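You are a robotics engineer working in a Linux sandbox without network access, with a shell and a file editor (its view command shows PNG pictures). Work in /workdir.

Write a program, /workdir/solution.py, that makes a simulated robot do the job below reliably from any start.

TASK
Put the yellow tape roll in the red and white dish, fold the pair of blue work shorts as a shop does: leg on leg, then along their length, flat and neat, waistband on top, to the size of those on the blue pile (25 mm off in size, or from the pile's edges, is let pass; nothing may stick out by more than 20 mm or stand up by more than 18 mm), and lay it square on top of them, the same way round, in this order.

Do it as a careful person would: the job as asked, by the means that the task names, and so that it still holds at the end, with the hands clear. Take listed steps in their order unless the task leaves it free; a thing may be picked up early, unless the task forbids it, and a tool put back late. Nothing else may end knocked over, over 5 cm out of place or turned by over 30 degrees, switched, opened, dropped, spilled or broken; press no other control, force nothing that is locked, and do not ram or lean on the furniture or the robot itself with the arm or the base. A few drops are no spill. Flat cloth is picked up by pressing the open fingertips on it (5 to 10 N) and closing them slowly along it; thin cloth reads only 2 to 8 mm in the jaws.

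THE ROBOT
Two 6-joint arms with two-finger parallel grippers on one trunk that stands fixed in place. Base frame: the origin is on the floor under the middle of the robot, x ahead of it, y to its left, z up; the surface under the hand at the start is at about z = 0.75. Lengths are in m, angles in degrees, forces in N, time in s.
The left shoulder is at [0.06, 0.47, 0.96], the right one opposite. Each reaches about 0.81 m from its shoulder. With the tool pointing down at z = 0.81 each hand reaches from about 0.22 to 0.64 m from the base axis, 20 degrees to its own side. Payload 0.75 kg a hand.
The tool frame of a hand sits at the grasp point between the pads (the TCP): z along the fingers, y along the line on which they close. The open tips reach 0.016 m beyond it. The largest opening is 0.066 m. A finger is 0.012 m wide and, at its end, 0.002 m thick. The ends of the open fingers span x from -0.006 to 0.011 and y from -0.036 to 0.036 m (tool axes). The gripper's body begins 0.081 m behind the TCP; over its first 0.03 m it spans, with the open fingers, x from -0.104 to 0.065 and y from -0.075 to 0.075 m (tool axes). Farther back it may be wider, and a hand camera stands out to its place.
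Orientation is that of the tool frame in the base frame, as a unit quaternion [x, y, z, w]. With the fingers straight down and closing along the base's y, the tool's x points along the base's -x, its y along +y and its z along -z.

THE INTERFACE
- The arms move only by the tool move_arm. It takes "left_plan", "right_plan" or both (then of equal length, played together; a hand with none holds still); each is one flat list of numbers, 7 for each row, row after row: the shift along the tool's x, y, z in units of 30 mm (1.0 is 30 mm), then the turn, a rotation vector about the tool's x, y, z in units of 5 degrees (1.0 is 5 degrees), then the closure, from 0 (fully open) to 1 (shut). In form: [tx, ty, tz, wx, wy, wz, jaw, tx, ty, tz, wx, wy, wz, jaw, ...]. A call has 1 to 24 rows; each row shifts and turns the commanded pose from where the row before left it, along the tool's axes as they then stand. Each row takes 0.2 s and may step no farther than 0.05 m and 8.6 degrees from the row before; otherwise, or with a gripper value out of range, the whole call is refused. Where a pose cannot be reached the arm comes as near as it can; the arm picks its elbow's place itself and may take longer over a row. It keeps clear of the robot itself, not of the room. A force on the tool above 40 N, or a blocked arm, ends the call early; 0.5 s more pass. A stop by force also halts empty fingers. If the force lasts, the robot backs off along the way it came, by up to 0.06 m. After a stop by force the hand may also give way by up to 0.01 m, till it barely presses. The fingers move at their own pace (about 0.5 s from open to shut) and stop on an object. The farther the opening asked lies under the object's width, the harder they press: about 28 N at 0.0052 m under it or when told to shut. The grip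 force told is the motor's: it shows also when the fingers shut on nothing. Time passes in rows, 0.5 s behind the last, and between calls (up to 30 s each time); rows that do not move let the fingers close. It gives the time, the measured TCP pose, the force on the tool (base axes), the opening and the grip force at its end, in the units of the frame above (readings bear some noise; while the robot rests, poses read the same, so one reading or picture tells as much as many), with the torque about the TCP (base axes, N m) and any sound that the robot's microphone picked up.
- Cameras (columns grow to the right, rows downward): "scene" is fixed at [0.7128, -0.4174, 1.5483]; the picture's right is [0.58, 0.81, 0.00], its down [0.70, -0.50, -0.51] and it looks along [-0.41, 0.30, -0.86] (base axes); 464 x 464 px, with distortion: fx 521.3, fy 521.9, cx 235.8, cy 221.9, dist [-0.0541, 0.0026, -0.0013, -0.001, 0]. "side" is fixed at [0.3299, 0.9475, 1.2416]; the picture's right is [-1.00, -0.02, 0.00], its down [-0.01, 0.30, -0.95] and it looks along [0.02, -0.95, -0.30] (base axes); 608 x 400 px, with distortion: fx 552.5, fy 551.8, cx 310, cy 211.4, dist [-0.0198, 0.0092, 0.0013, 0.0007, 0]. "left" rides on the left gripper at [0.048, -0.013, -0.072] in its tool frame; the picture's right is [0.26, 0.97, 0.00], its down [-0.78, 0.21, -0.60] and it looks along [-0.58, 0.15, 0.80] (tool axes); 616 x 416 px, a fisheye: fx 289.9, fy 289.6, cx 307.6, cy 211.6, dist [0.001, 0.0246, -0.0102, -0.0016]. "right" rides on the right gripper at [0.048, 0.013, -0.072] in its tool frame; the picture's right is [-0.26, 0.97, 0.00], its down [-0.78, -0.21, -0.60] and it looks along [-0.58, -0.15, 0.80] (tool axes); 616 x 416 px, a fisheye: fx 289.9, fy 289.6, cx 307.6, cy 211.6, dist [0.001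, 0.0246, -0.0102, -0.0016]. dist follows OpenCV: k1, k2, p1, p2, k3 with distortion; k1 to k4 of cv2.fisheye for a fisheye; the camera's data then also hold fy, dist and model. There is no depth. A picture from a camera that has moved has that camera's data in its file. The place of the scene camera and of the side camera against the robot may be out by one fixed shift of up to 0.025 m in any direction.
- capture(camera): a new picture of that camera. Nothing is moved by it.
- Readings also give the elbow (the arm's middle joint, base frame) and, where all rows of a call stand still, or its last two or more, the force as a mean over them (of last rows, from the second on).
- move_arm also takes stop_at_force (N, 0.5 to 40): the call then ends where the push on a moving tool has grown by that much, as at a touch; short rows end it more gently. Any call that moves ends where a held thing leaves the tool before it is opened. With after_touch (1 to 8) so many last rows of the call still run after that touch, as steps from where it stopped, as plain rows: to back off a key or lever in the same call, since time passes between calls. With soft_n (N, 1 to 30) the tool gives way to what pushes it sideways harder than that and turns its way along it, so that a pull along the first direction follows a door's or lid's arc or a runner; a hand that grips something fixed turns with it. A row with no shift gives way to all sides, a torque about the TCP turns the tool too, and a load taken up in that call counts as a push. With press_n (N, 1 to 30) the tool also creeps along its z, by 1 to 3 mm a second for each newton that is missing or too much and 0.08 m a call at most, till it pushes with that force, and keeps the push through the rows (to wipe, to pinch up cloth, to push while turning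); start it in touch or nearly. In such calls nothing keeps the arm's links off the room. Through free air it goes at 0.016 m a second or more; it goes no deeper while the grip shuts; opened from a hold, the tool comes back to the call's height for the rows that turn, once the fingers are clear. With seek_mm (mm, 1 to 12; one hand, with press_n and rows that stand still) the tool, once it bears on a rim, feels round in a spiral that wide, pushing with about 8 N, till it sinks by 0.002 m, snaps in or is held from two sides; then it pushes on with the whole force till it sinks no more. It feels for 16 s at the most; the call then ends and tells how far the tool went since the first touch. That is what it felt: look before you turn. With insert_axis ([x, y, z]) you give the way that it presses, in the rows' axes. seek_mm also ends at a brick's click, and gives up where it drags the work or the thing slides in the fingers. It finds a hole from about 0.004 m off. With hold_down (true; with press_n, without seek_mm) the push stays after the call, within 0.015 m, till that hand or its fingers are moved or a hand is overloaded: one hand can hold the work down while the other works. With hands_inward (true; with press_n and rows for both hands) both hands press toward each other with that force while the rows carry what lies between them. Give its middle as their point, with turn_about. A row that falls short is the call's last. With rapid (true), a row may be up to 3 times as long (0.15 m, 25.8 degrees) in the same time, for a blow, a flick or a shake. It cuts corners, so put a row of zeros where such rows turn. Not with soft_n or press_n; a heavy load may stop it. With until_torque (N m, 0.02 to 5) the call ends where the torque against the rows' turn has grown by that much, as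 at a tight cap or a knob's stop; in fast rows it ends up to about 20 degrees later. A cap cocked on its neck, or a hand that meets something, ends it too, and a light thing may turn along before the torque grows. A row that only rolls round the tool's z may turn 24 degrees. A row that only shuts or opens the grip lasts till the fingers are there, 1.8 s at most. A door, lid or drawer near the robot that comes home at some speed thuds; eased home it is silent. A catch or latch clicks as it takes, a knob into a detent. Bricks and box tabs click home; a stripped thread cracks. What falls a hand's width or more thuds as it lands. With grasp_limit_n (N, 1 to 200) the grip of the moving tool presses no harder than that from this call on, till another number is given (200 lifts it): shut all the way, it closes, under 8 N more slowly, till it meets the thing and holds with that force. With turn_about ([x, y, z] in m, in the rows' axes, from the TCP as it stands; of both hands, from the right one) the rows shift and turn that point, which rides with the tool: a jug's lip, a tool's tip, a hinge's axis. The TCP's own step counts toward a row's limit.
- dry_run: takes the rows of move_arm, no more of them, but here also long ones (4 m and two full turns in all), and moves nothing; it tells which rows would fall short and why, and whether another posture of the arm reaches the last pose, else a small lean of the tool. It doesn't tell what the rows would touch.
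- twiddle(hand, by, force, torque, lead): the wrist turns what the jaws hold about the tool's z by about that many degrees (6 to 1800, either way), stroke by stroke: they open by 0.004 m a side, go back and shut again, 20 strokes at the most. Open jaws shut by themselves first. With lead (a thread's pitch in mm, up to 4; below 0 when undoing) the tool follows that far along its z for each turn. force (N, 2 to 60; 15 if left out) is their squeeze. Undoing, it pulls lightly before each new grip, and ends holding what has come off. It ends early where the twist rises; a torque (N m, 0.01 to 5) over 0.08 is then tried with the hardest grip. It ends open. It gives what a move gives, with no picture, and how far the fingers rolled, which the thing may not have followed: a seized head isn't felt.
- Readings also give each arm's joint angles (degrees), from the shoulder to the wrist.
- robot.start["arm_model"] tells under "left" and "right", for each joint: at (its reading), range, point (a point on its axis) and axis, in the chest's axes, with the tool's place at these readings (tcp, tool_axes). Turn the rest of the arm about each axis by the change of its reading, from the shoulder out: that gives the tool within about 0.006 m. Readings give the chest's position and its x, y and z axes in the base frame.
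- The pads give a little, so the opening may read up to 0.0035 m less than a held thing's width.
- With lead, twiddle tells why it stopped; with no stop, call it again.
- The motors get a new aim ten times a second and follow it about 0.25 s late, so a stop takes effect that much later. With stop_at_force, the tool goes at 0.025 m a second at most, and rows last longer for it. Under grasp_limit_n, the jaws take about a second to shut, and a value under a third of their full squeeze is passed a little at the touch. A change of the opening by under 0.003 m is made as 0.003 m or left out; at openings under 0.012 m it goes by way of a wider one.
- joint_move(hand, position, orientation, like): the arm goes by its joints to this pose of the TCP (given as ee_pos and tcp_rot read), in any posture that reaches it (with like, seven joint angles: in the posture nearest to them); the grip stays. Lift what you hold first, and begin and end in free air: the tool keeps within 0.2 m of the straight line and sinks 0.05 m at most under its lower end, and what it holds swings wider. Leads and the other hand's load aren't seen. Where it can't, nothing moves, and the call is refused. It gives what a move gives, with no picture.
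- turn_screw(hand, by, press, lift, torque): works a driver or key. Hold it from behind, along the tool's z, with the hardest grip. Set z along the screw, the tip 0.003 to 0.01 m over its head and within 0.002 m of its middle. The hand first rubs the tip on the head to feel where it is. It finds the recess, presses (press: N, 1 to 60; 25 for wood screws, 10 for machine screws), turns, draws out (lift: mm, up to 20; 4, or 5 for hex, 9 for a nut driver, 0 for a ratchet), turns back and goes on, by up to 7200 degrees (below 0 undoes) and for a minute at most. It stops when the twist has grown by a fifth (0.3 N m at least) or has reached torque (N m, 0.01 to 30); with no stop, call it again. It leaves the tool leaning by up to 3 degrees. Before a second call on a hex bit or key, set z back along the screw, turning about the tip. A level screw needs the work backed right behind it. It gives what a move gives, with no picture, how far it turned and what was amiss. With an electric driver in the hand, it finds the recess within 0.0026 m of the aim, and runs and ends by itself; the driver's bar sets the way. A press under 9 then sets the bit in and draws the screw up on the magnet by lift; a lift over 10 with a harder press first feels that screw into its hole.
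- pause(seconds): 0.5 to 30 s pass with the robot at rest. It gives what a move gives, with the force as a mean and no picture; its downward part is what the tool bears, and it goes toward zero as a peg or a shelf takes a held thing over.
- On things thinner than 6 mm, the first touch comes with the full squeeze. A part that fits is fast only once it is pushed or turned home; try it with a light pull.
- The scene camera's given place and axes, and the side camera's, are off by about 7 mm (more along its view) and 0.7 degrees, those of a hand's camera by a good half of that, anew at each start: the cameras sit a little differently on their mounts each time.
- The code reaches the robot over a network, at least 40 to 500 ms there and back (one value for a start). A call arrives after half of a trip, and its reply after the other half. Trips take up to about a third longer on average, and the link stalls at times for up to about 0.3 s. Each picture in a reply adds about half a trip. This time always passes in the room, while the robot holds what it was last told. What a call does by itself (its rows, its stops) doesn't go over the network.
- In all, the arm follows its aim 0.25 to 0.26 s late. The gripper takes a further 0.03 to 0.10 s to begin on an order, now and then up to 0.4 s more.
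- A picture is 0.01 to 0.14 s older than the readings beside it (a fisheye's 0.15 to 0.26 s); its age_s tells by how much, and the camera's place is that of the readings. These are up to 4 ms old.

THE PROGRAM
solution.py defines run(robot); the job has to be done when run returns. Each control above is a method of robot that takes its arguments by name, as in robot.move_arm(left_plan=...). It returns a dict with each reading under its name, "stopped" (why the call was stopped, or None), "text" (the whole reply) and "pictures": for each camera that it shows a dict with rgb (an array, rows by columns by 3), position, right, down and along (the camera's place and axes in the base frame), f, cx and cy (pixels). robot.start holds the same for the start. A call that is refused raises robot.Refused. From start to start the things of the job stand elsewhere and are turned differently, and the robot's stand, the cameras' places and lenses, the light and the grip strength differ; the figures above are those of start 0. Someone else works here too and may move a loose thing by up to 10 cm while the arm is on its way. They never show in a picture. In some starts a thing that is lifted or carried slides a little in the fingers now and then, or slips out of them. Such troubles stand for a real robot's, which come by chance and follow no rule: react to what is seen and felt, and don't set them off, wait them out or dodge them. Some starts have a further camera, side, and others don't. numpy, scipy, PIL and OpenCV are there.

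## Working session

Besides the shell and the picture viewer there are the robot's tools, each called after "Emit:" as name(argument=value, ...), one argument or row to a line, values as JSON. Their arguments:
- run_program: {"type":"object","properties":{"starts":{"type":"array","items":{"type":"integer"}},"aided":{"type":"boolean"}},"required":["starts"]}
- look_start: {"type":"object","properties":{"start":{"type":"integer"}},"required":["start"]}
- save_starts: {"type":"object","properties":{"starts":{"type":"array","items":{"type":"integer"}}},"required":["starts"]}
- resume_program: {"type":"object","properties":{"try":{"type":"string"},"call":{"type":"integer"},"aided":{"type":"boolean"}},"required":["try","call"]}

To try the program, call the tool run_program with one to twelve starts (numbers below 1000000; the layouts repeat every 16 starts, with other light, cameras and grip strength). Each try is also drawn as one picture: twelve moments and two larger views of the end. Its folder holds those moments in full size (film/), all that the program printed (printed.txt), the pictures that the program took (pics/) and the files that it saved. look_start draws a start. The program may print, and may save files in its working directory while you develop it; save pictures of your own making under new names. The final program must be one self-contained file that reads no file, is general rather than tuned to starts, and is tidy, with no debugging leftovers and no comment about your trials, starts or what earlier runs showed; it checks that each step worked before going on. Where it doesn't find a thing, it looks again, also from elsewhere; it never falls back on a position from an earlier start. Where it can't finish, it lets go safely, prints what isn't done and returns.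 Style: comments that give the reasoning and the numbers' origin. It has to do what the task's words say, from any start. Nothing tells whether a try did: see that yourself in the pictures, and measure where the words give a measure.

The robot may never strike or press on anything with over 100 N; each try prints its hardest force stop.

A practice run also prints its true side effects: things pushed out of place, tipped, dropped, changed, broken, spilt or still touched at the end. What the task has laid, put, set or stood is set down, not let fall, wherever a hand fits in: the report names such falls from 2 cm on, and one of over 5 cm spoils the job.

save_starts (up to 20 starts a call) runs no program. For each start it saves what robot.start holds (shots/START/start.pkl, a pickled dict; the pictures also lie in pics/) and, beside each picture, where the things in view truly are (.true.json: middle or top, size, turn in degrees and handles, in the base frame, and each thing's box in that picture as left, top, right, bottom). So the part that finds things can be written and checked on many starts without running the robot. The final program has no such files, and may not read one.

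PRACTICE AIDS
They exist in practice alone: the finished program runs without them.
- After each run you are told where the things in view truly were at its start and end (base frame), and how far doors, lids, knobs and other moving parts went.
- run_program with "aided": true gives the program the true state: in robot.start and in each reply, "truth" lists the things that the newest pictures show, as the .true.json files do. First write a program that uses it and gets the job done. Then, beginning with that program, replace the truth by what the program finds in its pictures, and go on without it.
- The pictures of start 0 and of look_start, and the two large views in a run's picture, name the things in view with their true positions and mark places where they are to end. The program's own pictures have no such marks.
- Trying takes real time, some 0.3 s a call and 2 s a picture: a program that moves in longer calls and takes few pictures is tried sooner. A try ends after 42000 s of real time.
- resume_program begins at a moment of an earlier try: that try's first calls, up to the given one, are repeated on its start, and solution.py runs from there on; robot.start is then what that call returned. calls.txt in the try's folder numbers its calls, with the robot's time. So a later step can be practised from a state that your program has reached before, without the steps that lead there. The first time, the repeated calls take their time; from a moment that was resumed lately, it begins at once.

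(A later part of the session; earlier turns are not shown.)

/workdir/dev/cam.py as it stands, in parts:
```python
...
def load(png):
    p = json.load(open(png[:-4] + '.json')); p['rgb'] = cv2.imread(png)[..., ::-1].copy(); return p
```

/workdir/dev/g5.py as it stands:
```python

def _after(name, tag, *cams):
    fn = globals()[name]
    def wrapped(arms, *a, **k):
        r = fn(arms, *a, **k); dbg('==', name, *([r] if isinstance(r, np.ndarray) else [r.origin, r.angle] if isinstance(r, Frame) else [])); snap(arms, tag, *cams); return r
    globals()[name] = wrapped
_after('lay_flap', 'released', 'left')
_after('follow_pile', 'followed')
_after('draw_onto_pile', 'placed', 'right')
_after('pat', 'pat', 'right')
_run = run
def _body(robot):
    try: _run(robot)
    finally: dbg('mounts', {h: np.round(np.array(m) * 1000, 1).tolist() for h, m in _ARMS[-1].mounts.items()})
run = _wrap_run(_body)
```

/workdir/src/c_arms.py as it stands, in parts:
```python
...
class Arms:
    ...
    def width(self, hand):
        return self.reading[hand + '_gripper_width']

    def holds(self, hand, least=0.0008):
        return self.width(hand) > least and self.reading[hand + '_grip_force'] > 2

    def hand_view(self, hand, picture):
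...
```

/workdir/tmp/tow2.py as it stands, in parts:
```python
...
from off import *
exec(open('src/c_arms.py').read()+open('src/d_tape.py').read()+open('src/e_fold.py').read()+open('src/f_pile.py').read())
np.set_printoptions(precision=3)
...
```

```bash
cd /workdir; cat src/b_vision.py src/d_tape.py; cat dev/build.sh; cat dev/hook.py
```

```text
# ---------------------------------------------------------------- pictures

# A hull round one finger in the tool's axes, with y counted outward from its pad.
FINGER = np.array([(-0.006, 0, TIP), (0.011, 0, TIP), (-0.006, 0.003, TIP), (0.011, 0.003, TIP),
                   (0.022, 0, -0.05), (-0.028, 0, -0.055), (-0.028, 0.025, -0.05),
                   (0.022, 0.028, -0.035), (0.03, 0.032, -0.075), (-0.028, 0, -0.081)])


class View:
    """One picture. The camera truly stands turned about `pivot` and shifted from where it is told.

    `error` holds that turn (a rotation vector in the base's axes) and the shift, `doubt` the
    standard deviation of each of the six numbers.
    """

    def __init__(self, camera, picture, error, doubt, hand_pose=None, opening=OPEN):
        self.camera = camera
        self.told = np.array(picture['position'], float)
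        self.axes = np.array([picture['right'], picture['down'], picture['along']], float)
        self.lens = np.array([[picture['f'], 0, picture['cx']],
                              [0, picture.get('fy', picture['f']), picture['cy']], [0, 0, 1]], float)
        self.fisheye = picture.get('model') == 'fisheye'
        self.distortion = np.array(picture.get('dist', np.zeros(5)), float)
        self.pivot = self.told if hand_pose is None else hand_pose[0]
        self.error = np.array(error, float)
        self.doubt = np.array(doubt, float)
        self.rgb = cv2.GaussianBlur(np.asarray(picture['rgb'], np.float32), (0, 0), 0.8)
        self.clear = np.ones(self.rgb.shape[:2], np.uint8)
        if hand_pose is not None:
            self.hide_fingers(hand_pose, opening)
        red, green, blue = np.moveaxis(self.rgb, 2, 0)
        # Ratios don't change with the light: the cloth has about +0.15, the wood -0.15 to -0.35
        # and the grey robot about 0. Only the tape has far more green than its red and blue.
        self.blueness = (blue - red) / (blue + red + 12)
        self.yellowness = (2 * green - red - blue) / (red + 10)
        self.cloth = (self.blueness > 0.06) & (blue - red > 7) & (green > red) & (green < 1.05 * blue)

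    def hide_fingers(self, hand_pose, opening):
        position, axes = hand_pose
        hidden = np.zeros_like(self.clear)
        share = np.linspace(0, 1, 9)[:, None, None, None]   # the fisheye bends the hull's edges
        for side in (-1, 1):
            hull = (FINGER + [0, opening / 2, 0]) * [1, side, 1]
            points = (hull[:, None] * share + hull[None] * (1 - share)).reshape(-1, 3)
            pixels = self.pixels(position + points @ axes.T - self.told)
            cv2.fillConvexPoly(hidden, cv2.convexHull(pixels.astype(np.int32)), 1)
        rows, columns = np.indices(hidden.shape)
        in_circle = np.hypot(columns - self.lens[0, 2], rows - self.lens[1, 2]) < 1.03 * self.lens[0, 0]
        self.clear = ((cv2.dilate(hidden, np.ones((17, 17), np.uint8)) == 0) & in_circle).astype(np.uint8)

    def pixels(self, directions):
        """Where directions, in the base's axes as they are told, fall in the picture."""
        x, y, z = np.moveaxis(directions @ self.axes.T, -1, 0)
        k = self.distortion
        if self.fisheye:
            radius = np.hypot(x, y) + 1e-12
            angle = np.minimum(np.arctan2(radius, z), 1.5)
            scale = angle * np.polyval([k[3], k[2], k[1], k[0], 1], angle ** 2) / radius
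            x, y = x * scale, y * scale
        else:
            x, y = x / np.maximum(z, 1e-3), y / np.maximum(z, 1e-3)
            r2 = np.minimum(x * x + y * y, 2)
            scale = np.polyval([k[4], k[1], k[0], 1], r2)
            x, y = (x * scale + 2 * k[2] * x * y + k[3] * (r2 + 2 * x * x),
                    y * scale + k[2] * (r2 + 2 * y * y) + 2 * k[3] * x * y)
        return np.stack([x, y], -1) * np.diag(self.lens)[:2] + self.lens[:2, 2]

    def directions(self, pixels):
        undistort = cv2.fisheye.undistortPoints if self.fisheye else cv2.undistortPoints
        flat = undistort(np.asarray(pixels, float).reshape(-1, 1, 2), self.lens, self.distortion).reshape(-1, 2)
        rays = np.c_[flat, np.ones(len(flat))] @ self.axes
        return rays / np.linalg.norm(rays, axis=1)[:, None]

    def place(self, error):
        turn = rotation(error[:3])
        return self.pivot + turn @ (self.told - self.pivot) + error[3:], turn

    def on_plane(self, directions, height, error):
        centre, turn = self.place(error)
        rays = directions @ turn.T
        return centre[:2] + rays[:, :2] * ((height - centre[2]) / np.minimum(rays[:, 2], -0.05))[:, None]

    def sample(self, image, pixels):
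        """Values of an image at pixels (any shape of at least two axes); 0 outside the picture."""
        pixels = np.asarray(pixels, np.float32)
        grid = pixels if pixels.ndim == 3 else pixels[:, None]
        values = cv2.remap(image.astype(np.float32), grid[..., 0], grid[..., 1], cv2.INTER_LINEAR)
        return values if pixels.ndim == 3 else values[:, 0]

    def plane_pixels(self, xs, ys, height):
        """Where a grid on a level plane (rows along x, columns along y) falls in the picture."""
        centre, turn = self.place(self.error)
        x, y = np.meshgrid(xs, ys, indexing='ij')
        return self.pixels((np.stack([x, y, np.full_like(x, height)], -1) - centre) @ turn)

    def edges(self):
        """Directions to where cloth borders on wood, and to points just inside those."""
        mask = cv2.morphologyEx(self.cloth.astype(np.uint8), cv2.MORPH_OPEN, np.ones((3, 3), np.uint8))
        contours, _ = cv2.findContours(mask, cv2.RETR_LIST, cv2.CHAIN_APPROX_NONE)
        border = [contour[::3, 0] for contour in contours if len(contour) > 60]
        if not border:
            return np.zeros((0, 3)), np.zeros((0, 3))
        border = np.concatenate(border).astype(np.float32)
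        soft = cv2.GaussianBlur(mask.astype(np.float32), (0, 0), 2.5)
        out = -np.c_[self.sample(cv2.Sobel(soft, -1, 1, 0), border), self.sample(cv2.Sobel(soft, -1, 0, 1), border)]
        out /= np.linalg.norm(out, axis=1)[:, None] + 1e-6
        # Wood is warmer and brighter in red than the cloth, even in its shadow; the arms are darker.
        red_out, red_in = (self.sample(self.rgb[..., 0], border + step * out) for step in (6, -3))
        wood = (self.sample(self.blueness, border + 6 * out) < -0.07) & (red_out > np.maximum(60, 1.05 * red_in))
        seen = np.minimum(self.sample(self.clear, border), self.sample(self.clear, border + 7 * out)) > 0.99
        edge = self.directions(border + 0.5 * out)
        # Rays flatter than 20 degrees are too coarse, and they reach the room beyond the table.
        keep = wood & seen & (edge[:, 2] < -0.34)
        return edge[keep], self.directions(border - 2 * out)[keep]


def mount_error(view, hand_pose, opening):
    """How far a hand's camera sits from its told place, in the tool's axes; None if that isn't clear.

    It is up to 8 mm off, and the two fingertips are marks at known places that show it.
    """
    position, axes = hand_pose
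    rows, columns = np.indices(view.clear.shape)
    pixels, light = np.stack([columns, rows], -1), view.rgb.max(2)
    corners, found = [], []
    for side in (-1, 1):
        # The fingertip's corner on the camera's side, and a point farther up the finger.
        corners.append(position + axes @ [0.008, side * (opening / 2 + 0.001), TIP] - view.told)
        tip, shank = view.pixels(corners[-1] + np.array([(0, 0, 0), (-0.005, side * 0.0125, -0.03)]) @ axes.T)
        near = np.linalg.norm(pixels - tip, axis=2) < 32
        finger = np.percentile(light[np.linalg.norm(pixels - shank, axis=2) < 20], 70)
        dark = near & (light < finger + 0.35 * (np.percentile(light[near], 75) - finger))
        count, labels, sizes, _ = cv2.connectedComponentsWithStats(dark.astype(np.uint8))
        if count < 2:
            return None
        points = pixels[labels == 1 + sizes[1:, cv2.CC_STAT_AREA].argmax()]
        ahead = points @ (tip - shank) / np.linalg.norm(tip - shank)
        found.append(points[ahead > ahead.max() - 1.5].mean(0))
    fit = least_squares(lambda shift: np.ravel(view.pixels(corners - axes @ shift) - found), np.zeros(3), x_scale=0.001)
    return fit.x if np.abs(fit.fun).max() < 2.5 and np.abs(fit.x).max() < 0.012 else None


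class Border:
    """The cloth's edge points of one view, for fitting a shape to them."""

    def __init__(self, view, shape):
        self.view = view
        self.rays, inside = view.edges()
        bottom, top = shape.heights
        points = view.on_plane(self.rays, bottom, view.error)
        # A step in the picture is drawn out along the line of sight; undoing that gives the normal.
        sight = points - view.place(view.error)[0][:2]
        distance = np.linalg.norm(sight, axis=1)[:, None] + 1e-9
        step = points - view.on_plane(inside, bottom, view.error)
        step -= sight / distance * ((step * sight / distance).sum(1) * (1 - self.rays[:, 2] ** 2))[:, None]
        self.normals = step / (np.linalg.norm(step, axis=1)[:, None] + 1e-9)
        # Against the table a near side shows its foot and a far side its top.
        self.heights = np.where((self.normals * sight).sum(1) < 0, bottom, top)
        # Cloth lies within some 2 mm of its outline, and a pixel covers more from far and flat.
        self.noise = 0.002 + 0.003 * (view.told[2] - TABLE) / self.rays[:, 2] ** 2

    def points(self, error=None):
        return self.view.on_plane(self.rays, self.heights, self.view.error if error is None else error)


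def search_shape(views, shape, guess, reach, swing):
    """The frame within `reach` and `swing` of the guess at which most edge points lie on the shape."""
    borders = [Border(view, shape) for view in views]
    points = np.concatenate([border.points() for border in borders])
    normals = np.concatenate([border.normals for border in borders])
    middle = shape.corners.mean(0)
    size = np.linalg.norm(shape.corners - middle, axis=1).max()
    centre = guess.to_base(middle)
    near = np.flatnonzero(np.linalg.norm(points - centre, axis=1) < size + 1.5 * reach)
    near = near[::max(1, len(near) // 120)]
    step = reach / 5
    best_score, best = 0.0, guess
    if not len(near):
        return best
    shifts = step * np.stack(np.meshgrid(range(-5, 6), range(-5, 6)), -1).reshape(-1, 2)
    for angle in guess.angle + np.linspace(-swing, swing, 9):
        own = turned(points[near] - centre - shifts[:, None], -angle) + middle
        _, distance = shape.nearest(own.reshape(-1, 2), np.tile(turned(normals[near], -angle), (len(shifts), 1)))
        scores = np.maximum(0, 1 - distance.reshape(len(shifts), -1) / (1.5 * step)).sum(1)
        if scores.max() > best_score:
            best_score = scores.max()
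            best = Frame(centre + shifts[scores.argmax()] - turned(middle, angle), angle)
    return best


def fit_shape(views, shape, guess, slack=(0.05, 20.0), first=0.03):
    """Fit the shape's frame and each view's error to the edge points; give the frame and the length seen.

    A known flat shape fixes a camera's tilt and its place against the shape, and two cameras a
    known way apart fix the heading too. `slack` is how far the frame may be from the guess, and
    `first` how far off the outline a point may be and still count at the beginning.
    """
    borders = [Border(view, shape) for view in views]
    prior = np.concatenate([guess.origin, [guess.angle]] + [view.error for view in views])
    doubt = np.concatenate([[slack[0], slack[0], slack[1]]] + [view.doubt for view in views])
    x = prior.copy()

    def own_points(x, i):
        return Frame(x, x[2]).to_own(borders[i].points(x[3 + 6 * i:9 + 6 * i]))

    for scale in np.geomspace(first, 0.004, 16):
        matrix, vector = np.eye(len(x)), (prior - x) / doubt
        for i, border in enumerate(borders):
            points = own_points(x, i)
            side, distance = shape.nearest(points, turned(border.normals, -x[2]))
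            normals = shape.normals[side]
            miss = ((points - shape.corners[side]) * normals).sum(1)
            # Neighbouring points err together, so four of them count as one.
            weight = 0.25 / border.noise ** 2 / (1 + (distance / np.maximum(scale, border.noise)) ** 2) ** 3
            slopes = np.zeros((len(points), len(x)))
            for j in [0, 1, 2, *range(3 + 6 * i, 9 + 6 * i)]:
                nudged = x.copy()
                nudged[j] += 1e-3 * doubt[j]
                slopes[:, j] = ((own_points(nudged, i) - points) * normals).sum(1) / 1e-3
            matrix += slopes.T @ (slopes * weight[:, None])
            vector -= slopes.T @ (weight * miss)
        x += np.linalg.solve(matrix, vector) * doubt
    left_in_doubt = np.sqrt(np.diag(np.linalg.inv(matrix))) * doubt
    matched = []
    for i, (view, border) in enumerate(zip(views, borders)):
        view.error, view.doubt = x[3 + 6 * i:9 + 6 * i], left_in_doubt[3 + 6 * i:9 + 6 * i]
        points = own_points(x, i)
        matched.append(points[shape.nearest(points, turned(border.normals, -x[2]))[1] < 0.012])
    return Frame(x, x[2]), shape.coverage(np.concatenate(matched))


def find_circle(view, height, steps, near, reach, hidden=False):
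    """The middle of a round thing within `reach` of `near`, or None.

    Each step is an image, two radii and the least by which the image is higher at the first radius
    than at the second. All have to hold on most of the 24 spokes that are in sight.
    """
    cell, margin = 0.002, 40
    span = np.arange(-int(reach / cell) - margin, int(reach / cell) + margin + 1) * cell
    pixels = view.plane_pixels(near[0] + span, near[1] + span, height)
    seen = view.sample(np.where(hidden, 0, view.clear), pixels) > 0.99

    def on_spokes(array, radius):
        starts = [np.round(radius * unit(angle) / cell).astype(int) + margin for angle in range(0, 360, 15)]
        size = len(span) - 2 * margin
        return np.array([array[row:row + size, column:column + size] for row, column in starts])

    valid, agreeing, score = True, True, 0
    for image, high, low, least in steps:
        flat = cv2.GaussianBlur(view.sample(image, pixels), (0, 0), 0.8)
        contrast = (on_spokes(flat, high) - on_spokes(flat, low)) / least
        valid = valid & on_spokes(seen, high) & on_spokes(seen, low)
        agreeing = agreeing & (contrast > 1)
        score = score + np.clip(contrast, -1, 8)
    count, agreeing = valid.sum(0), (agreeing & valid).sum(0)
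    score = (score * valid).sum(0) / np.sqrt(np.maximum(count, 1)) * (agreeing >= np.maximum(7, 0.6 * count))
    if score.max() <= 0:
        return None
    row, column = np.unravel_index(score.argmax(), score.shape)
    return np.array([near[0] + span[row + margin], near[1] + span[column + margin]])


def find_tape(view, near, reach):
    """A yellow ring, less yellow both inside and outside."""
    inner, outer = TAPE_RADII
    steps = [(view.yellowness, inner + 0.004, inner - 0.004, 0.04), (view.yellowness, outer - 0.004, outer + 0.005, 0.04)]
    return find_circle(view, TABLE + TAPE_HEIGHT + 0.003, steps, near, reach)


def find_dish(view, near, reach):
    """A disc that is whiter than the wood round it, inside a thin red rim. The roll may hide part of it."""
    red, green, _ = np.moveaxis(view.rgb, 2, 0)
    redness = (red - green) / (red + green + 12)
    white = np.where(view.cloth | (view.rgb.sum(2) < 200), -0.3, view.blueness)
    steps = [(white, DISH_RADIUS - 0.011, DISH_RADIUS + 0.005, 0.03), (redness, DISH_RADIUS, DISH_RADIUS - 0.008, 0.012)]
    roll = cv2.dilate((view.yellowness > 0.15).astype(np.uint8), np.ones((7, 7), np.uint8)) > 0
    return find_circle(view, DISH_RIM, steps, near, reach, roll)
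# ---------------------------------------------------------------- looking round

PILE_VIEW = (np.array([0.38, 0.56, 1.13]), tool(-90))


def survey(arms, left, right):
    """Find the spread shorts from both sides, and by them each camera's error."""
    guess = Frame((0.26, 0), 0)   # anywhere in front of the robot, the hem nearer than the waistband
    for scale in np.array([(1, 1, 1), (1, 0.7, 1), (1, 0.5, 1)]):
        arms.move({'left': [(left * scale, tool(-90))], 'right': [(right * scale, tool(90))]},
                  openings=dict.fromkeys(HANDS, OPEN))
        views = [arms.look(hand) for hand in HANDS]
        shorts, seen = fit_shape(views, SHORTS, search_shape(views, SHORTS, guess, 0.15, 24), first=0.05)
        if seen > 1.1:   # half of the outline
            break
    else:
        raise Failed('the shorts are not to be seen lying spread out')
    scene = arms.look('scene')
    if fit_shape([scene], SHORTS, shorts, slack=(0.001, 0.1))[1] > 0.6:
        views.append(scene)
    for view in views:
        arms.learn(view)
    return shorts


def find_pile(arms):
    """The pile stands beside the shorts, where only the left hand gets."""
    for aside in ((0, 0, 0), (0.08, 0, 0), (0, -0.12, 0)):
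        arms.move({'left': [(PILE_VIEW[0] + aside, PILE_VIEW[1])]}, openings={'left': OPEN})
        views = [arms.look('left')]
        pile, seen = fit_shape(views, PILE, search_shape(views, PILE, Frame((0.28, 0.66), 0), 0.15, 24))
        if seen > 0.45:
            return pile
    raise Failed('the pile is not to be seen')


# ---------------------------------------------------------------- the tape roll

TAPE_GRIP = TABLE + 0.006
TAPE_OPENING = 0.042   # puts one finger in the middle of the hole


def over(place, height):
    """The right hand's pose with its fingertips at that height, astride the far wall of a roll there.

    The roll is only 4 mm narrower than the open jaws, so it is taken by its wall. The jaws close
    along x, which keeps them off the shorts beside it.
    """
    point = xyz(np.add(place, (np.mean(TAPE_RADII), 0)), height)
    return tips_at(point, reaching('right', point + TIP * UP, tool(90))[1])


def locate(arms, finder, name, near, reach):
    """Look for a thing from here, then with the fixed camera, then from higher up and from aside."""
    place = finder(arms.look('right'), near, reach)
    if place is None:
        place = finder(arms.look('scene'), near, reach)
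    for aside in ((0, -0.04), (-0.06, -0.1), (0.08, 0.04)):
        if place is None:
            spot = np.maximum(np.add(near, aside), (0.27, -0.52))
            arms.move({'right': [raised(arms.pose('right'), 0.02), over(spot, 0.97)]})
            place = finder(arms.look('right'), near, max(reach, 0.25))
    if place is None:
        raise Failed(f'the {name} is not to be seen')
    return place


def holds_tape(arms):
    return 0.008 < arms.width('right') < 0.02   # the wall is 14 mm thick


def pick_tape(arms, tape):
    """Come down on the roll, looking again each time, since it may be moved meanwhile."""
    hover = TABLE + 0.05
    for height in (hover + 0.05, hover, hover, hover, hover):
        arms.move({'right': [over(tape, height)]}, openings={'right': TAPE_OPENING})
        tape = locate(arms, find_tape, 'tape roll', tape, 0.13)
        if np.linalg.norm(over(tape, hover)[0] - arms.place('right')) < 0.016:
            break
    arms.move({'right': [over(tape, TABLE + 0.032)]})
    arms.settle({'right': over(tape, TABLE + 0.032)}, 0.003)
    grasp = over(tape, TAPE_GRIP)
    arms.move({'right': [grasp]}, touching=True, stop_at_force=15)
    if arms.place('right')[2] > grasp[0][2] + 0.009:   # a finger has come down on the roll
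        return False
    arms.shut(['right'])
    return holds_tape(arms)


def set_tape_down(arms, dish):
    """Carry the roll just over the dish's rim and set it on the dish's floor."""
    under_tips = arms.place('right')[2] - TIP - TABLE
    height = DISH_RIM + 0.013 + under_tips
    arms.move({'right': [raised(arms.pose('right'), DISH_RIM + 0.013 - TABLE)]}, speed=0.12)
    for _ in range(4):
        if not holds_tape(arms):
            return
        arms.move({'right': [over(dish, height)]}, speed=0.15)
        dish = locate(arms, find_dish, 'dish', dish, 0.13)
        if np.linalg.norm(over(dish, height)[0] - arms.place('right')) < 0.025:
            break
    floor = DISH_FLOOR + under_tips
    arms.move({'right': [over(dish, height), over(dish, floor + 0.013)]}, speed=0.12)
    arms.move({'right': [over(dish, floor - 0.002)]}, touching=True, stop_at_force=10)
    arms.grip({'right': 0.026})   # any wider, and the outer finger would push the dish


def put_tape_in_dish(arms):
    middle = np.array([0.42, -0.38])   # of the free part of the table to the right of the shorts
    arms.move({'right': [over(middle - (0.02, 0.04), 1.0)]})
    tape = locate(arms, find_tape, 'tape roll', middle, 0.3)
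    dish = locate(arms, find_dish, 'dish', middle, 0.3)
    for _ in range(5):
        if pick_tape(arms, tape):
            set_tape_down(arms, dish)
        arms.move({'right': [raised(arms.pose('right'), 0.06), over(dish + (0.04, -0.03), 0.96)]},
                  openings={'right': max(arms.opening['right'], 0.026)})
        dish = locate(arms, find_dish, 'dish', dish, 0.15)
        tape = locate(arms, find_tape, 'tape roll', dish, 0.35)
        if np.linalg.norm(tape - dish) < DISH_RADIUS - TAPE_RADII[1]:
            return
    raise Failed('the tape roll did not get into the dish')

#!/bin/bash
# build.sh [variant file]: final program, or practice build with the hook and a variant
cd /workdir
for f in src/*.py; do cat $f; echo; done | cat -s > /tmp/_s.py
python - <<P
import re
s=''.join(open(f).read().rstrip('\n')+'\n\n\n' for f in sorted(__import__('glob').glob('src/*.py'))).rstrip('\n')+'\n'
if '$1': s+=open('dev/hook.py').read()+open('$1').read()
open('solution.py','w').write(s)
P

# ================================================================ practice only
import pickle as _pickle, inspect as _inspect, time as _time, traceback as _tb
np.set_printoptions(precision=3, suppress=True, linewidth=200)
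_LOG = []; _T = {}; _T0 = _time.time(); _ARMS = []
def dbg(*a):
    with open('dbg.txt', 'a') as f: print(*a, file=f)
_LOW = ('send', 'move', 'settle', 'grip', 'shut', 'press', 'look', 'move_arm', 'capture', 'pause', '_where', 'wrapped', '<listcomp>', '<dictcomp>', '<genexpr>', 'snap')
def _where():
    f = _inspect.currentframe(); names = []
    while f is not None and f.f_code.co_name in _LOW: names.append(f.f_code.co_name); f = f.f_back
    return '%s:%d' % (f.f_code.co_name, f.f_lineno), names[-1]
class _Proxy:
    def __init__(s, robot): s.r = robot; s.start = robot.start; s.Refused = robot.Refused; s.last = robot.start; s.n = 0; s.tag = None; s.note(robot.start)
    def note(s, r):
        for o in r.get('truth', []):
            if o['name'].startswith('folded') and o['centre'][2] < 0.766: continue
            _T[o['name']] = o
    def move_arm(s, **kw):
        r = s.last = s.r.move_arm(**kw); s.n += 1; w, how = _where()
        opts = {k: v for k, v in kw.items() if not k.endswith('_plan')}
        _LOG.append(('move ' + w, {k: v for k, v in r.items() if k != 'text'}, opts))
        for h in HANDS:
            if h + '_plan' in kw:
                p = np.array(r[h + '_ee_pos']); d = np.round((p - _ARMS[-1].aim[h][0]) * 1000).astype(int) if _ARMS else ''
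                dbg('%3d t=%.1f(%d) %s %s %s n=%d p=%s d=%s F=%s w=%.4f g=%.0f %s %s' % (s.n, r['t'], _time.time() - _T0, w, how, h[0].upper(), len(kw[h + '_plan']) // 7, p, d, np.round(r[h + '_contact_force']).astype(int), r[h + '_gripper_width'], r[h + '_grip_force'], ' '.join('%s=%s' % (k, np.round(v, 2)) for k, v in opts.items()), ('STOP ' + str(r['stopped'])[:70]) if r['stopped'] else ' '.join('SHORT %s %s' % (k[:5], v) for k, v in r.items() if 'out of reach' in k)))
        return r
    def pause(s, **kw): s.n += 1; s.last = s.r.pause(**kw); return s.last
    def capture(s, camera):
        r = s.r.capture(camera=camera); s.n += 1; s.note(r); tag = s.tag or _where()[0]
        r = dict(r, state={k: v for k, v in s.last.items() if k not in ('pictures', 'text')})
        if _ARMS: r['twist'] = _ARMS[-1].twist(camera, _ARMS[-1].place(camera)) if camera in HANDS else _ARMS[-1].scene_error
        _LOG.append(('cap %s %s' % (camera, tag), r))
        o = [o for o in r.get('truth', []) if o['name'] == 'pair of blue work shorts']
        dbg('%3d cap %s %s' % (s.n, camera, tag), *(('corners', o[0]['own_corners'], 'top', o[0]['top_z'], 'neck', o[0].get('neck'), 'ext', o[0].get('corners')) if o else ()))
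        return r
def snap(arms, tag, *cams):
    arms.robot.tag = tag
    for c in cams:
        try: arms.robot.capture(camera=c)
        except arms.robot.Refused: pass
    arms.robot.tag = None
_init = Arms.__init__
def _new_init(self, robot): _init(self, robot); _ARMS.append(self)
Arms.__init__ = _new_init
_fit = fit_shape
def fit_shape(views, shape, guess, *a, **k):
    f, seen = _fit(views, shape, guess, *a, **k)
    name = ([n for n, v in globals().items() if v is shape] + ['?'])[0]
    dbg('    fit', name, 'guess', guess.origin, '%.1f' % guess.angle, '->', f.origin, '%.1f' % f.angle, 'seen %.2f' % seen, *['%s w=%s dp=%s' % (v.camera, np.round(np.degrees(v.error[:3]), 1), np.round(v.error[3:] * 1000)) for v in views])
    return f, seen
def _finder(fn, name):
    def wrapped(view, *a, **k):
        p = fn(view, *a, **k); t = _T.get(name)
        dbg('    find', name, view.camera, p, '' if p is None or t is None else 'err %s' % np.round((p - t['centre'][:2]) * 1000))
        return p
    return wrapped
find_tape = _finder(find_tape, 'yellow tape roll'); find_dish = _finder(find_dish, 'red and white dish')
_TAPES = [(0.468,-0.373),(0.492,-0.317),(0.426,-0.334),(0.533,-0.314),(0.529,-0.353),(0.545,-0.309),(0.515,-0.305),(0.46,-0.39),(0.447,-0.381),(0.459,-0.309),(0.472,-0.365),(0.499,-0.321),(0.495,-0.333),(0.482,-0.406),(0.553,-0.302),(0.499,-0.348)]
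def _layout():
    o = _T.get('yellow tape roll')
    return 0 if o is None else int(np.argmin([np.hypot(o['centre'][0] - x, o['centre'][1] - y) for x, y in _TAPES]))
def _wrap_run(body):
    def run(robot):
        p = _Proxy(robot)
        try: body(p)
        except Exception: dbg(_tb.format_exc()); print(_tb.format_exc()[-300:])
        finally: _pickle.dump(_LOG, open('log.pkl', 'wb'))
    return run
```

```bash
cd /workdir; for s in 33 36 41 35; do echo == $s; grep -E "take_hem|take_waist|pinch|lift" runs/018_start$s/dbg.txt | grep -v "cap\|fit" | awk '{$2="";print}' | sed -E 's/p=\[[^]]*\] d=\[[^]]*\]//' | head -22; done | cut -c1-150
```

```text
== 33
37  take_waist:865 move L n=2  F=[3 0 2] w=0.0660 g=0
41  take_waist:868 move L n=6  F=[-10 7 8] w=0.0660 g=0 press_n=3 insert_axis=[0. 0.79 0.62]
42  take_waist:872 move L n=1  F=[ 3 -1 -6] w=0.0029 g=22
43  take_waist:873 shut L n=1  F=[ 3 -1 -6] w=0.0029 g=22 grasp_limit_n=24
44  lift:674 move L n=2  F=[ 0 -1 -5] w=0.0029 g=22
51  pinch:670 shut R n=2  F=[ -6 -20 10] w=0.0078 g=12 press_n=7
52  pinch:671 shut R n=1  F=[ -7 -18 11] w=0.0062 g=8 grasp_limit_n=24
53  lift:674 move R n=3  F=[-1 -6 -4] w=0.0042 g=4
94  pinch:670 shut L n=3  F=[-2 4 3] w=0.0217 g=3 press_n=8 STOP stopped in row 2 (right hand): the held thing left the tool; the comma
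94  pinch:670 shut R n=3  F=[-3 -2 3] w=0.0215 g=3 press_n=8 STOP stopped in row 2 (right hand): the held thing left the tool; the comma
95  pinch:670 shut L n=1  F=[-2 8 10] w=0.0080 g=18 press_n=8
95  pinch:670 shut R n=1  F=[ 4 2 12] w=0.0086 g=14 press_n=8
96  pinch:671 shut L n=1  F=[-2 7 10] w=0.0079 g=19 grasp_limit_n=24
96  pinch:671 shut R n=1  F=[ 4 2 12] w=0.0086 g=15 grasp_limit_n=24
97  lift:674 move L n=3  F=[ 0 1 -6] w=0.0079 g=19
97  lift:674 move R n=3  F=[-3 -3 -6] w=0.0080 g=14
== 36
36  take_waist:865 move L n=2  F=[-1 1 4] w=0.0661 g=0
40  take_waist:868 move L n=6  F=[-11 6 7] w=0.0658 g=0 press_n=3 insert_axis=[0. 0.79 0.62]
41  take_waist:872 move L n=1  F=[ 9 -4 -2] w=0.0080 g=4
42  take_waist:873 shut L n=1  F=[ 8 -3 -2] w=0.0080 g=4 grasp_limit_n=24
43  lift:674 move L n=1  F=[ 3 -1 -7] w=0.0080 g=4
49  pinch:670 shut R n=2  F=[-3 -5 11] w=0.0046 g=5 press_n=7
50  pinch:671 shut R n=1  F=[-2 -5 10] w=0.0046 g=5 grasp_limit_n=24
51  lift:674 move R n=3  F=[-2 -8 -3] w=0.0042 g=4
90  pinch:670 shut L n=3  F=[-2 6 12] w=0.0109 g=21 press_n=8
90  pinch:670 shut R n=3  F=[ 0 0 14] w=0.0084 g=22 press_n=8
91  pinch:671 shut L n=1  F=[-2 6 12] w=0.0109 g=21 grasp_limit_n=24
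91  pinch:671 shut R n=1  F=[-1 0 12] w=0.0080 g=21 grasp_limit_n=24
92  lift:674 move L n=3  F=[ 1 1 -7] w=0.0105 g=20
92  lift:674 move R n=3  F=[-2 -1 -5] w=0.0073 g=20
== 41
36  take_waist:865 move L n=2  F=[4 0 4] w=0.0660 g=0
40  take_waist:868 move L n=6  F=[-13 6 8] w=0.0660 g=0 press_n=3 insert_axis=[0. 0.79 0.62]
41  take_waist:872 move L n=1  F=[12 -4 -7] w=0.0048 g=20
42  take_waist:873 shut L n=1  F=[13 -4 -8] w=0.0048 g=20 grasp_limit_n=24
43  lift:674 move L n=2  F=[-2 0 -5] w=0.0048 g=20
49  pinch:670 shut R n=2  F=[-2 -4 10] w=0.0050 g=5 press_n=7
50  pinch:671 shut R n=1  F=[-1 -5 10] w=0.0050 g=5 grasp_limit_n=24
51  lift:674 move R n=3  F=[ 0 -4 -3] w=0.0043 g=4
91  pinch:670 shut L n=3  F=[ 0 3 13] w=0.0082 g=19 press_n=8
91  pinch:670 shut R n=3  F=[-6 -5 12] w=0.0086 g=12 press_n=8
92  pinch:671 shut L n=1  F=[ 0 3 12] w=0.0082 g=18 grasp_limit_n=24
92  pinch:671 shut R n=1  F=[-6 -7 13] w=0.0086 g=12 grasp_limit_n=24
93  lift:674 move L n=3  F=[ 0 2 -7] w=0.0079 g=18
93  lift:674 move R n=3  F=[-1 0 -6] w=0.0084 g=12
153  lift:674 move L n=1  F=[-2 -2 -2] w=0.0658 g=0
154  lift:674 move R n=1  F=[6 5 1] w=0.0655 g=0
== 35
39  take_waist:865 move L n=3  F=[ 3 -1 2] w=0.0659 g=0
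43  take_waist:868 move L n=6  F=[-12 8 10] w=0.0659 g=0 press_n=3 insert_axis=[0. 0.79 0.62]
44  take_waist:872 move L n=1  F=[ 7 -3 -9] w=0.0029 g=33
45  take_waist:873 shut L n=1  F=[11 -4 -8] w=0.0029 g=21 grasp_limit_n=24
46  lift:674 move L n=1  F=[ 2 -2 -5] w=0.0029 g=20
52  pinch:670 shut R n=2  F=[ 5 13 11] w=0.0047 g=8 press_n=7
53  pinch:671 shut R n=1  F=[ 3 7 11] w=0.0036 g=21 grasp_limit_n=24
54  lift:674 move R n=3  F=[ -4 -13 -3] w=0.0036 g=21
97  pinch:670 shut L n=3  F=[ 2 -1 12] w=0.0076 g=24 press_n=8
97  pinch:670 shut R n=3  F=[-12 -9 12] w=0.0079 g=23 press_n=8
98  pinch:671 shut L n=1  F=[ 2 -1 11] w=0.0076 g=23 grasp_limit_n=24
98  pinch:671 shut R n=1  F=[-11 -9 12] w=0.0079 g=22 grasp_limit_n=24
99  lift:674 move L n=3  F=[ 1 3 -7] w=0.0076 g=23
99  lift:674 move R n=3  F=[-2 -2 -6] w=0.0072 g=27
```

```bash
cd /workdir; python - <<'P'
import pickle,numpy as np,glob
v=[];w=[]
for f in sorted(glob.glob('runs/018_start*/log.pkl'))[:6]:
    L=pickle.load(open(f,'rb'))
    for e in L:
        if e[0].startswith('move'):
            for h in('left','right'):
                (v if e[1][h+'_gripper_width']>0.025 else w).append((e[1][h+'_grip_force'],e[1][h+'_gripper_width']))
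v=np.array(v);w=np.array(w)
print(len(v),np.percentile(v[:,0],[50,90,99,100]));print(sorted(set(map(tuple,w[w[:,0]<6].tolist())))[:40])
P
```

```text
1173 [0.1   0.2   1.828 3.   ]
[(0.0, 0.0245), (2.0, 0.0038), (2.3, 0.0194), (2.6, 0.0038), (2.6, 0.0217), (3.0, 0.0215), (3.2, 0.0046), (3.5, 0.0042), (3.6, 0.0043), (3.6, 0.0216), (3.8, 0.0042), (3.9, 0.0042), (3.9, 0.0043), (3.9, 0.008), (4.0, 0.0043), (4.1, 0.008), (4.2, 0.008), (4.3, 0.008), (4.4, 0.008), (4.5, 0.008), (4.6, 0.0046), (4.7, 0.0043), (4.7, 0.0046), (4.7, 0.008), (4.8, 0.008), (4.9, 0.008), (5.1, 0.008)]
```

```bash
cd /workdir; python - <<'P'
p='src/c_arms.py';s=open(p).read()
s=s.replace("""        return self.width(hand) > least and self.reading[hand + '_grip_force'] > 2
""","""        \"\"\"Free fingers read under 0.3 N, and fingers shut on nothing no width.\"\"\"
        return self.width(hand) > least and self.reading[hand + '_grip_force'] > 0.8
""")
open(p,'w').write(s)
P
dev/build.sh dev/g5.py; timeout 500 python dev/mock.py 9 2>&1 | tail -12
```

```text
Not done: laying them square on the pile. Reason: cloth shows beyond the edges of the pile.
9 175s; 
approach:665 hands starts [9] e.g. 0.049
touch:655 hands starts [9] e.g. 0.046
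touch:656 hands starts [9] e.g. 0.048
lift:676 hands starts [9] e.g. 0.039
fold_along_length:1038 hands starts [9] e.g. 0.038
fold_along_length:1041 hands starts [9] e.g. 0.049
fold_along_length:1043 hands starts [9] e.g. 0.047
draw_onto_pile:1106 left roll starts [9] e.g. 168
```

Emit:
run_program(
  starts=[44,45,46,47,48,49,50,51,52,53,54,57],
  aided=true,
)

```text
start 44: the program ran to its end; ended at 175 s after 144 calls; force stops 0; side effects: none; picture: runs/019_start44/film.png
truly, at the start (base frame, m): yellow tape roll middle [0.495, -0.334, 0.759], turned -98.0 degrees; pocket dish top [0.279, -0.415, 0.758], turned -112.0 degrees; pair of blue work shorts middle [0.461, 0.02, 0.753], its own corners (two of the hem, then the upper outer ends) [[0.223, 0.337, 0.756], [0.223, -0.297, 0.756], [0.703, -0.178, 0.757], [0.702, 0.214, 0.761]], the middle of its top edge [0.703, 0.02, 0.752], 100% lying open; red and white dish middle [0.279, -0.415, 0.767], turned -112.0 degrees
truly, at the end (base frame, m): yellow tape roll middle [0.277, -0.412, 0.767], turned -97.0 degrees; pocket dish top [0.279, -0.415, 0.758], turned -112.0 degrees; pair of blue work shorts middle [0.351, 0.536, 0.79], its own corners (two of the hem, then the upper outer ends) [[0.372, 0.345, 0.771], [0.403, 0.352, 0.786], [0.515, 0.49, 0.786], [0.509, 0.478, 0.794]], the middle of its top edge [0.509, 0.673, 0.793], 33% lying open; folded pair of blue work shorts middle [0.376, 0.515, 0.774], turned -90.0 degrees; folded pair of blue work shorts middle [0.371, 0.509, 0.758], turned -93.0 degrees
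The tape roll is in the dish and the shorts lie folded on the pile.

start 45: the program ran to its end; ended at 197 s after 142 calls; force stops 0; side effects: none; picture: runs/019_start45/film.png
truly, at the start (base frame, m): yellow tape roll middle [0.482, -0.406, 0.759], turned -99.0 degrees; pocket dish top [0.315, -0.411, 0.758], turned -88.0 degrees; pair of blue work shorts middle [0.461, 0.02, 0.753], its own corners (two of the hem, then the upper outer ends) [[0.223, 0.337, 0.756], [0.223, -0.297, 0.756], [0.703, -0.178, 0.757], [0.702, 0.214, 0.761]], the middle of its top edge [0.703, 0.02, 0.752], 100% lying open; red and white dish middle [0.315, -0.411, 0.767], turned -88.0 degrees
truly, at the end (base frame, m): yellow tape roll middle [0.312, -0.414, 0.767], turned -92.0 degrees; pair of blue work shorts middle [0.356, 0.552, 0.79], its own corners (two of the hem, then the upper outer ends) [[0.407, 0.369, 0.794], [0.441, 0.399, 0.786], [0.519, 0.503, 0.786], [0.507, 0.491, 0.79]], the middle of its top edge [0.509, 0.683, 0.794], 33% lying open; folded pair of blue work shorts middle [0.382, 0.529, 0.774], turned -88.0 degrees; folded pair of blue work shorts middle [0.38, 0.521, 0.758], turned -91.0 degrees; red and white dish middle [0.315, -0.411, 0.767], turned -88.0 degrees
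The tape roll is in the dish and the shorts lie folded on the pile.

start 46: the program ran to its end; ended at 192 s after 144 calls; force stops 0; side effects: none; picture: runs/019_start46/film.png
truly, at the start (base frame, m): yellow tape roll middle [0.553, -0.302, 0.759], turned -74.0 degrees; pocket dish top [0.286, -0.391, 0.758], turned -97.0 degrees; pair of blue work shorts middle [0.461, 0.02, 0.753], its own corners (two of the hem, then the upper outer ends) [[0.223, 0.337, 0.756], [0.223, -0.297, 0.756], [0.703, -0.178, 0.757], [0.702, 0.215, 0.761]], the middle of its top edge [0.703, 0.02, 0.752], 100% lying open; red and white dish middle [0.286, -0.391, 0.767], turned -97.0 degrees
truly, at the end (base frame, m): yellow tape roll middle [0.286, -0.392, 0.767], turned -75.0 degrees; pocket dish top [0.286, -0.391, 0.758], turned -97.0 degrees; pair of blue work shorts middle [0.469, 0.568, 0.79], its own corners (two of the hem, then the upper outer ends) [[0.54, 0.381, 0.784], [0.566, 0.403, 0.79], [0.626, 0.544, 0.785], [0.619, 0.519, 0.791]], the middle of its top edge [0.6, 0.715, 0.796], 33% lying open; folded pair of blue work shorts middle [0.489, 0.53, 0.774], turned -84.0 degrees; folded pair of blue work shorts middle [0.485, 0.524, 0.758], turned -87.0 degrees; red and white dish middle [0.286, -0.391, 0.767], turned -97.0 degrees
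The tape roll is in the dish and the shorts lie folded on the pile.

start 47: the program ran to its end; ended at 195 s after 139 calls; force stops 0; side effects: none; picture: runs/019_start47/film.png
truly, at the start (base frame, m): yellow tape roll middle [0.499, -0.348, 0.759], turned -62.0 degrees; pocket dish top [0.313, -0.381, 0.758], turned -99.0 degrees; pair of blue work shorts middle [0.461, 0.02, 0.753], its own corners (two of the hem, then the upper outer ends) [[0.223, 0.337, 0.756], [0.223, -0.297, 0.756], [0.703, -0.178, 0.757], [0.702, 0.214, 0.761]], the middle of its top edge [0.703, 0.02, 0.752], 100% lying open; red and white dish middle [0.313, -0.381, 0.767], turned -99.0 degrees
truly, at the end (base frame, m): yellow tape roll middle [0.309, -0.379, 0.767], turned -61.0 degrees; pocket dish top [0.313, -0.381, 0.758], turned -99.0 degrees; pair of blue work shorts middle [0.414, 0.533, 0.79], its own corners (two of the hem, then the upper outer ends) [[0.456, 0.348, 0.763], [0.486, 0.369, 0.783], [0.587, 0.506, 0.786], [0.574, 0.486, 0.79]], the middle of its top edge [0.56, 0.678, 0.795], 34% lying open; folded pair of blue work shorts middle [0.442, 0.519, 0.774], turned -85.0 degrees; folded pair of blue work shorts middle [0.437, 0.513, 0.758], turned -88.0 degrees; red and white dish middle [0.313, -0.381, 0.767], turned -99.0 degrees
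The tape roll is in the dish and the shorts lie folded on the pile.

start 48: the program ran to its end; ended at 188 s after 144 calls; force stops 0; side effects: none; picture: runs/019_start48/film.png
truly, at the start (base frame, m): yellow tape roll middle [0.468, -0.373, 0.759], turned -129.0 degrees; pocket dish top [0.302, -0.403, 0.758], turned -93.0 degrees; pair of blue work shorts middle [0.461, 0.02, 0.753], its own corners (two of the hem, then the upper outer ends) [[0.223, 0.337, 0.756], [0.223, -0.297, 0.756], [0.703, -0.178, 0.757], [0.702, 0.215, 0.761]], the middle of its top edge [0.703, 0.02, 0.752], 100% lying open; red and white dish middle [0.302, -0.403, 0.767], turned -93.0 degrees
truly, at the end (base frame, m): yellow tape roll middle [0.299, -0.404, 0.767], turned -124.0 degrees; pair of blue work shorts middle [0.322, 0.567, 0.79], its own corners (two of the hem, then the upper outer ends) [[0.382, 0.378, 0.782], [0.427, 0.412, 0.787], [0.489, 0.551, 0.785], [0.469, 0.528, 0.792]], the middle of its top edge [0.451, 0.719, 0.806], 33% lying open; folded pair of blue work shorts middle [0.339, 0.543, 0.774], turned -86.0 degrees; folded pair of blue work shorts middle [0.352, 0.525, 0.758], turned -91.0 degrees; red and white dish middle [0.302, -0.403, 0.767], turned -93.0 degrees
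The tape roll is in the dish and the shorts lie folded on the pile.

start 49: the program ran to its end; ended at 183 s after 143 calls; force stops 0; side effects: none; picture: runs/019_start49/film.png
truly, at the start (base frame, m): yellow tape roll middle [0.492, -0.317, 0.759], turned -62.0 degrees; pocket dish top [0.304, -0.387, 0.758], turned -103.0 degrees; pair of blue work shorts middle [0.461, 0.02, 0.753], its own corners (two of the hem, then the upper outer ends) [[0.223, 0.337, 0.756], [0.223, -0.297, 0.756], [0.703, -0.178, 0.757], [0.702, 0.214, 0.761]], the middle of its top edge [0.703, 0.02, 0.752], 100% lying open; red and white dish middle [0.304, -0.387, 0.767], turned -103.0 degrees
truly, at the end (base frame, m): yellow tape roll middle [0.302, -0.388, 0.767], turned -61.0 degrees; pair of blue work shorts middle [0.366, 0.539, 0.79], its own corners (two of the hem, then the upper outer ends) [[0.376, 0.355, 0.789], [0.437, 0.386, 0.792], [0.518, 0.457, 0.787], [0.532, 0.479, 0.797]], the middle of its top edge [0.539, 0.653, 0.787], 33% lying open; folded pair of blue work shorts middle [0.389, 0.516, 0.774], turned -90.0 degrees; folded pair of blue work shorts middle [0.384, 0.51, 0.758], turned -93.0 degrees; red and white dish middle [0.304, -0.387, 0.767], turned -103.0 degrees
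The tape roll is in the dish and the shorts lie folded on the pile.

start 50: the program ran to its end; ended at 175 s after 139 calls; force stops 0; side effects: none; picture: runs/019_start50/film.png
truly, at the start (base frame, m): yellow tape roll middle [0.426, -0.334, 0.759], turned -81.0 degrees; pocket dish top [0.293, -0.393, 0.758], turned -81.0 degrees; pair of blue work shorts middle [0.461, 0.02, 0.753], its own corners (two of the hem, then the upper outer ends) [[0.223, 0.337, 0.756], [0.223, -0.297, 0.756], [0.703, -0.178, 0.757], [0.702, 0.214, 0.761]], the middle of its top edge [0.703, 0.02, 0.752], 100% lying open; red and white dish middle [0.293, -0.393, 0.767], turned -81.0 degrees
truly, at the end (base frame, m): yellow tape roll middle [0.286, -0.395, 0.767], turned -74.0 degrees; pocket dish top [0.293, -0.393, 0.758], turned -81.0 degrees; pair of blue work shorts middle [0.332, 0.545, 0.79], its own corners (two of the hem, then the upper outer ends) [[0.39, 0.367, 0.781], [0.413, 0.373, 0.789], [0.51, 0.529, 0.784], [0.491, 0.518, 0.795]], the middle of its top edge [0.465, 0.705, 0.803], 33% lying open; folded pair of blue work shorts middle [0.353, 0.525, 0.774], turned -82.0 degrees; folded pair of blue work shorts middle [0.366, 0.507, 0.758], turned -88.0 degrees; red and white dish middle [0.293, -0.393, 0.767], turned -81.0 degrees
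The tape roll is in the dish and the shorts lie folded on the pile.

start 51: the program ran to its end; ended at 221 s after 158 calls; force stops 0; side effects: none; picture: runs/019_start51/film.png
truly, at the start (base frame, m): yellow tape roll middle [0.533, -0.314, 0.759], turned -88.0 degrees; pocket dish top [0.308, -0.374, 0.758], turned -96.0 degrees; pair of blue work shorts middle [0.461, 0.02, 0.753], its own corners (two of the hem, then the upper outer ends) [[0.223, 0.337, 0.756], [0.223, -0.297, 0.756], [0.703, -0.178, 0.757], [0.702, 0.214, 0.761]], the middle of its top edge [0.703, 0.02, 0.752], 100% lying open; red and white dish middle [0.308, -0.374, 0.767], turned -96.0 degrees
truly, at the end (base frame, m): yellow tape roll middle [0.301, -0.376, 0.767], turned -82.0 degrees; pair of blue work shorts middle [0.369, 0.53, 0.79], its own corners (two of the hem, then the upper outer ends) [[0.389, 0.344, 0.763], [0.411, 0.344, 0.78], [0.558, 0.523, 0.786], [0.526, 0.474, 0.79]], the middle of its top edge [0.523, 0.667, 0.803], 35% lying open; folded pair of blue work shorts middle [0.396, 0.512, 0.774], turned -87.0 degrees; folded pair of blue work shorts middle [0.39, 0.506, 0.758], turned -90.0 degrees; red and white dish middle [0.308, -0.374, 0.767], turned -96.0 degrees
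The tape roll is in the dish and the shorts lie folded on the pile.

start 52: the program ran to its end; ended at 191 s after 140 calls; force stops 0; side effects: none; picture: runs/019_start52/film.png
truly, at the start (base frame, m): yellow tape roll middle [0.529, -0.353, 0.759], turned -111.0 degrees; pocket dish top [0.298, -0.395, 0.758], turned -80.0 degrees; pair of blue work shorts middle [0.461, 0.02, 0.753], its own corners (two of the hem, then the upper outer ends) [[0.223, 0.337, 0.756], [0.223, -0.297, 0.756], [0.703, -0.178, 0.757], [0.702, 0.214, 0.761]], the middle of its top edge [0.703, 0.02, 0.752], 100% lying open; red and white dish middle [0.298, -0.395, 0.767], turned -80.0 degrees
truly, at the end (base frame, m): yellow tape roll middle [0.292, -0.394, 0.767], turned -102.0 degrees; pocket dish top [0.298, -0.395, 0.758], turned -80.0 degrees; pair of blue work shorts middle [0.366, 0.542, 0.79], its own corners (two of the hem, then the upper outer ends) [[0.4, 0.355, 0.77], [0.439, 0.364, 0.789], [0.535, 0.516, 0.784], [0.524, 0.507, 0.798]], the middle of its top edge [0.5, 0.701, 0.797], 33% lying open; folded pair of blue work shorts middle [0.387, 0.521, 0.774], turned -89.0 degrees; folded pair of blue work shorts middle [0.381, 0.514, 0.758], turned -91.0 degrees; red and white dish middle [0.298, -0.395, 0.767], turned -80.0 degrees
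The tape roll is in the dish and the shorts lie folded on the pile.

start 53: the program ran to its end; ended at 206 s after 150 calls; force stops 0; side effects: none; picture: runs/019_start53/film.png
truly, at the start (base frame, m): yellow tape roll middle [0.545, -0.309, 0.759], turned -59.0 degrees; pocket dish top [0.271, -0.401, 0.758], turned -105.0 degrees; pair of blue work shorts middle [0.461, 0.02, 0.753], its own corners (two of the hem, then the upper outer ends) [[0.223, 0.337, 0.756], [0.223, -0.297, 0.756], [0.703, -0.178, 0.757], [0.702, 0.215, 0.761]], the middle of its top edge [0.703, 0.02, 0.752], 100% lying open; red and white dish middle [0.271, -0.401, 0.767], turned -105.0 degrees
truly, at the end (base frame, m): yellow tape roll middle [0.267, -0.402, 0.767], turned -54.0 degrees; pocket dish top [0.271, -0.401, 0.758], turned -105.0 degrees; pair of blue work shorts middle [0.339, 0.558, 0.79], its own corners (two of the hem, then the upper outer ends) [[0.373, 0.361, 0.778], [0.417, 0.386, 0.784], [0.512, 0.545, 0.787], [0.499, 0.535, 0.794]], the middle of its top edge [0.47, 0.725, 0.791], 34% lying open; folded pair of blue work shorts middle [0.364, 0.53, 0.774], turned -84.0 degrees; folded pair of blue work shorts middle [0.359, 0.524, 0.758], turned -86.0 degrees
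The tape roll is in the dish and the shorts lie folded on the pile.

start 54: the program ran to its end; ended at 184 s after 144 calls; force stops 0; side effects: none; picture: runs/019_start54/film.png
truly, at the start (base frame, m): yellow tape roll middle [0.515, -0.305, 0.759], turned -96.0 degrees; pocket dish top [0.28, -0.403, 0.758], turned -98.0 degrees; pair of blue work shorts middle [0.461, 0.02, 0.753], its own corners (two of the hem, then the upper outer ends) [[0.223, 0.337, 0.756], [0.223, -0.297, 0.756], [0.703, -0.178, 0.757], [0.702, 0.214, 0.761]], the middle of its top edge [0.703, 0.02, 0.752], 100% lying open; red and white dish middle [0.28, -0.403, 0.767], turned -98.0 degrees
truly, at the end (base frame, m): yellow tape roll middle [0.273, -0.409, 0.767], turned -91.0 degrees; pocket dish top [0.28, -0.403, 0.758], turned -98.0 degrees; pair of blue work shorts middle [0.346, 0.577, 0.79], its own corners (two of the hem, then the upper outer ends) [[0.394, 0.395, 0.783], [0.413, 0.406, 0.787], [0.517, 0.532, 0.786], [0.49, 0.509, 0.795]], the middle of its top edge [0.502, 0.702, 0.8], 33% lying open; folded pair of blue work shorts middle [0.373, 0.54, 0.774], turned -89.0 degrees; folded pair of blue work shorts middle [0.367, 0.533, 0.758], turned -92.0 degrees
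Not done: laying them square on the pile. Reason: cloth shows beyond the edges of the pile.

start 57: the program ran to its end; ended at 190 s after 144 calls; force stops 0; side effects: none; picture: runs/019_start57/film.png
truly, at the start (base frame, m): yellow tape roll middle [0.459, -0.309, 0.759], turned -74.0 degrees; pocket dish top [0.3, -0.409, 0.758], turned -96.0 degrees; pair of blue work shorts middle [0.461, 0.02, 0.753], its own corners (two of the hem, then the upper outer ends) [[0.223, 0.337, 0.756], [0.223, -0.297, 0.756], [0.703, -0.178, 0.757], [0.702, 0.214, 0.761]], the middle of its top edge [0.703, 0.02, 0.752], 100% lying open; red and white dish middle [0.3, -0.409, 0.767], turned -96.0 degrees
truly, at the end (base frame, m): yellow tape roll middle [0.297, -0.411, 0.767], turned -68.0 degrees; pair of blue work shorts middle [0.355, 0.54, 0.79], its own corners (two of the hem, then the upper outer ends) [[0.371, 0.375, 0.76], [0.404, 0.355, 0.763], [0.521, 0.481, 0.773], [0.5, 0.499, 0.803]], the middle of its top edge [0.51, 0.677, 0.789], 34% lying open; folded pair of blue work shorts middle [0.361, 0.539, 0.774], turned -89.0 degrees; folded pair of blue work shorts middle [0.356, 0.532, 0.758], turned -92.0 degrees
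Not done: laying them square on the pile. Reason: cloth shows beyond the edges of the pile.
```

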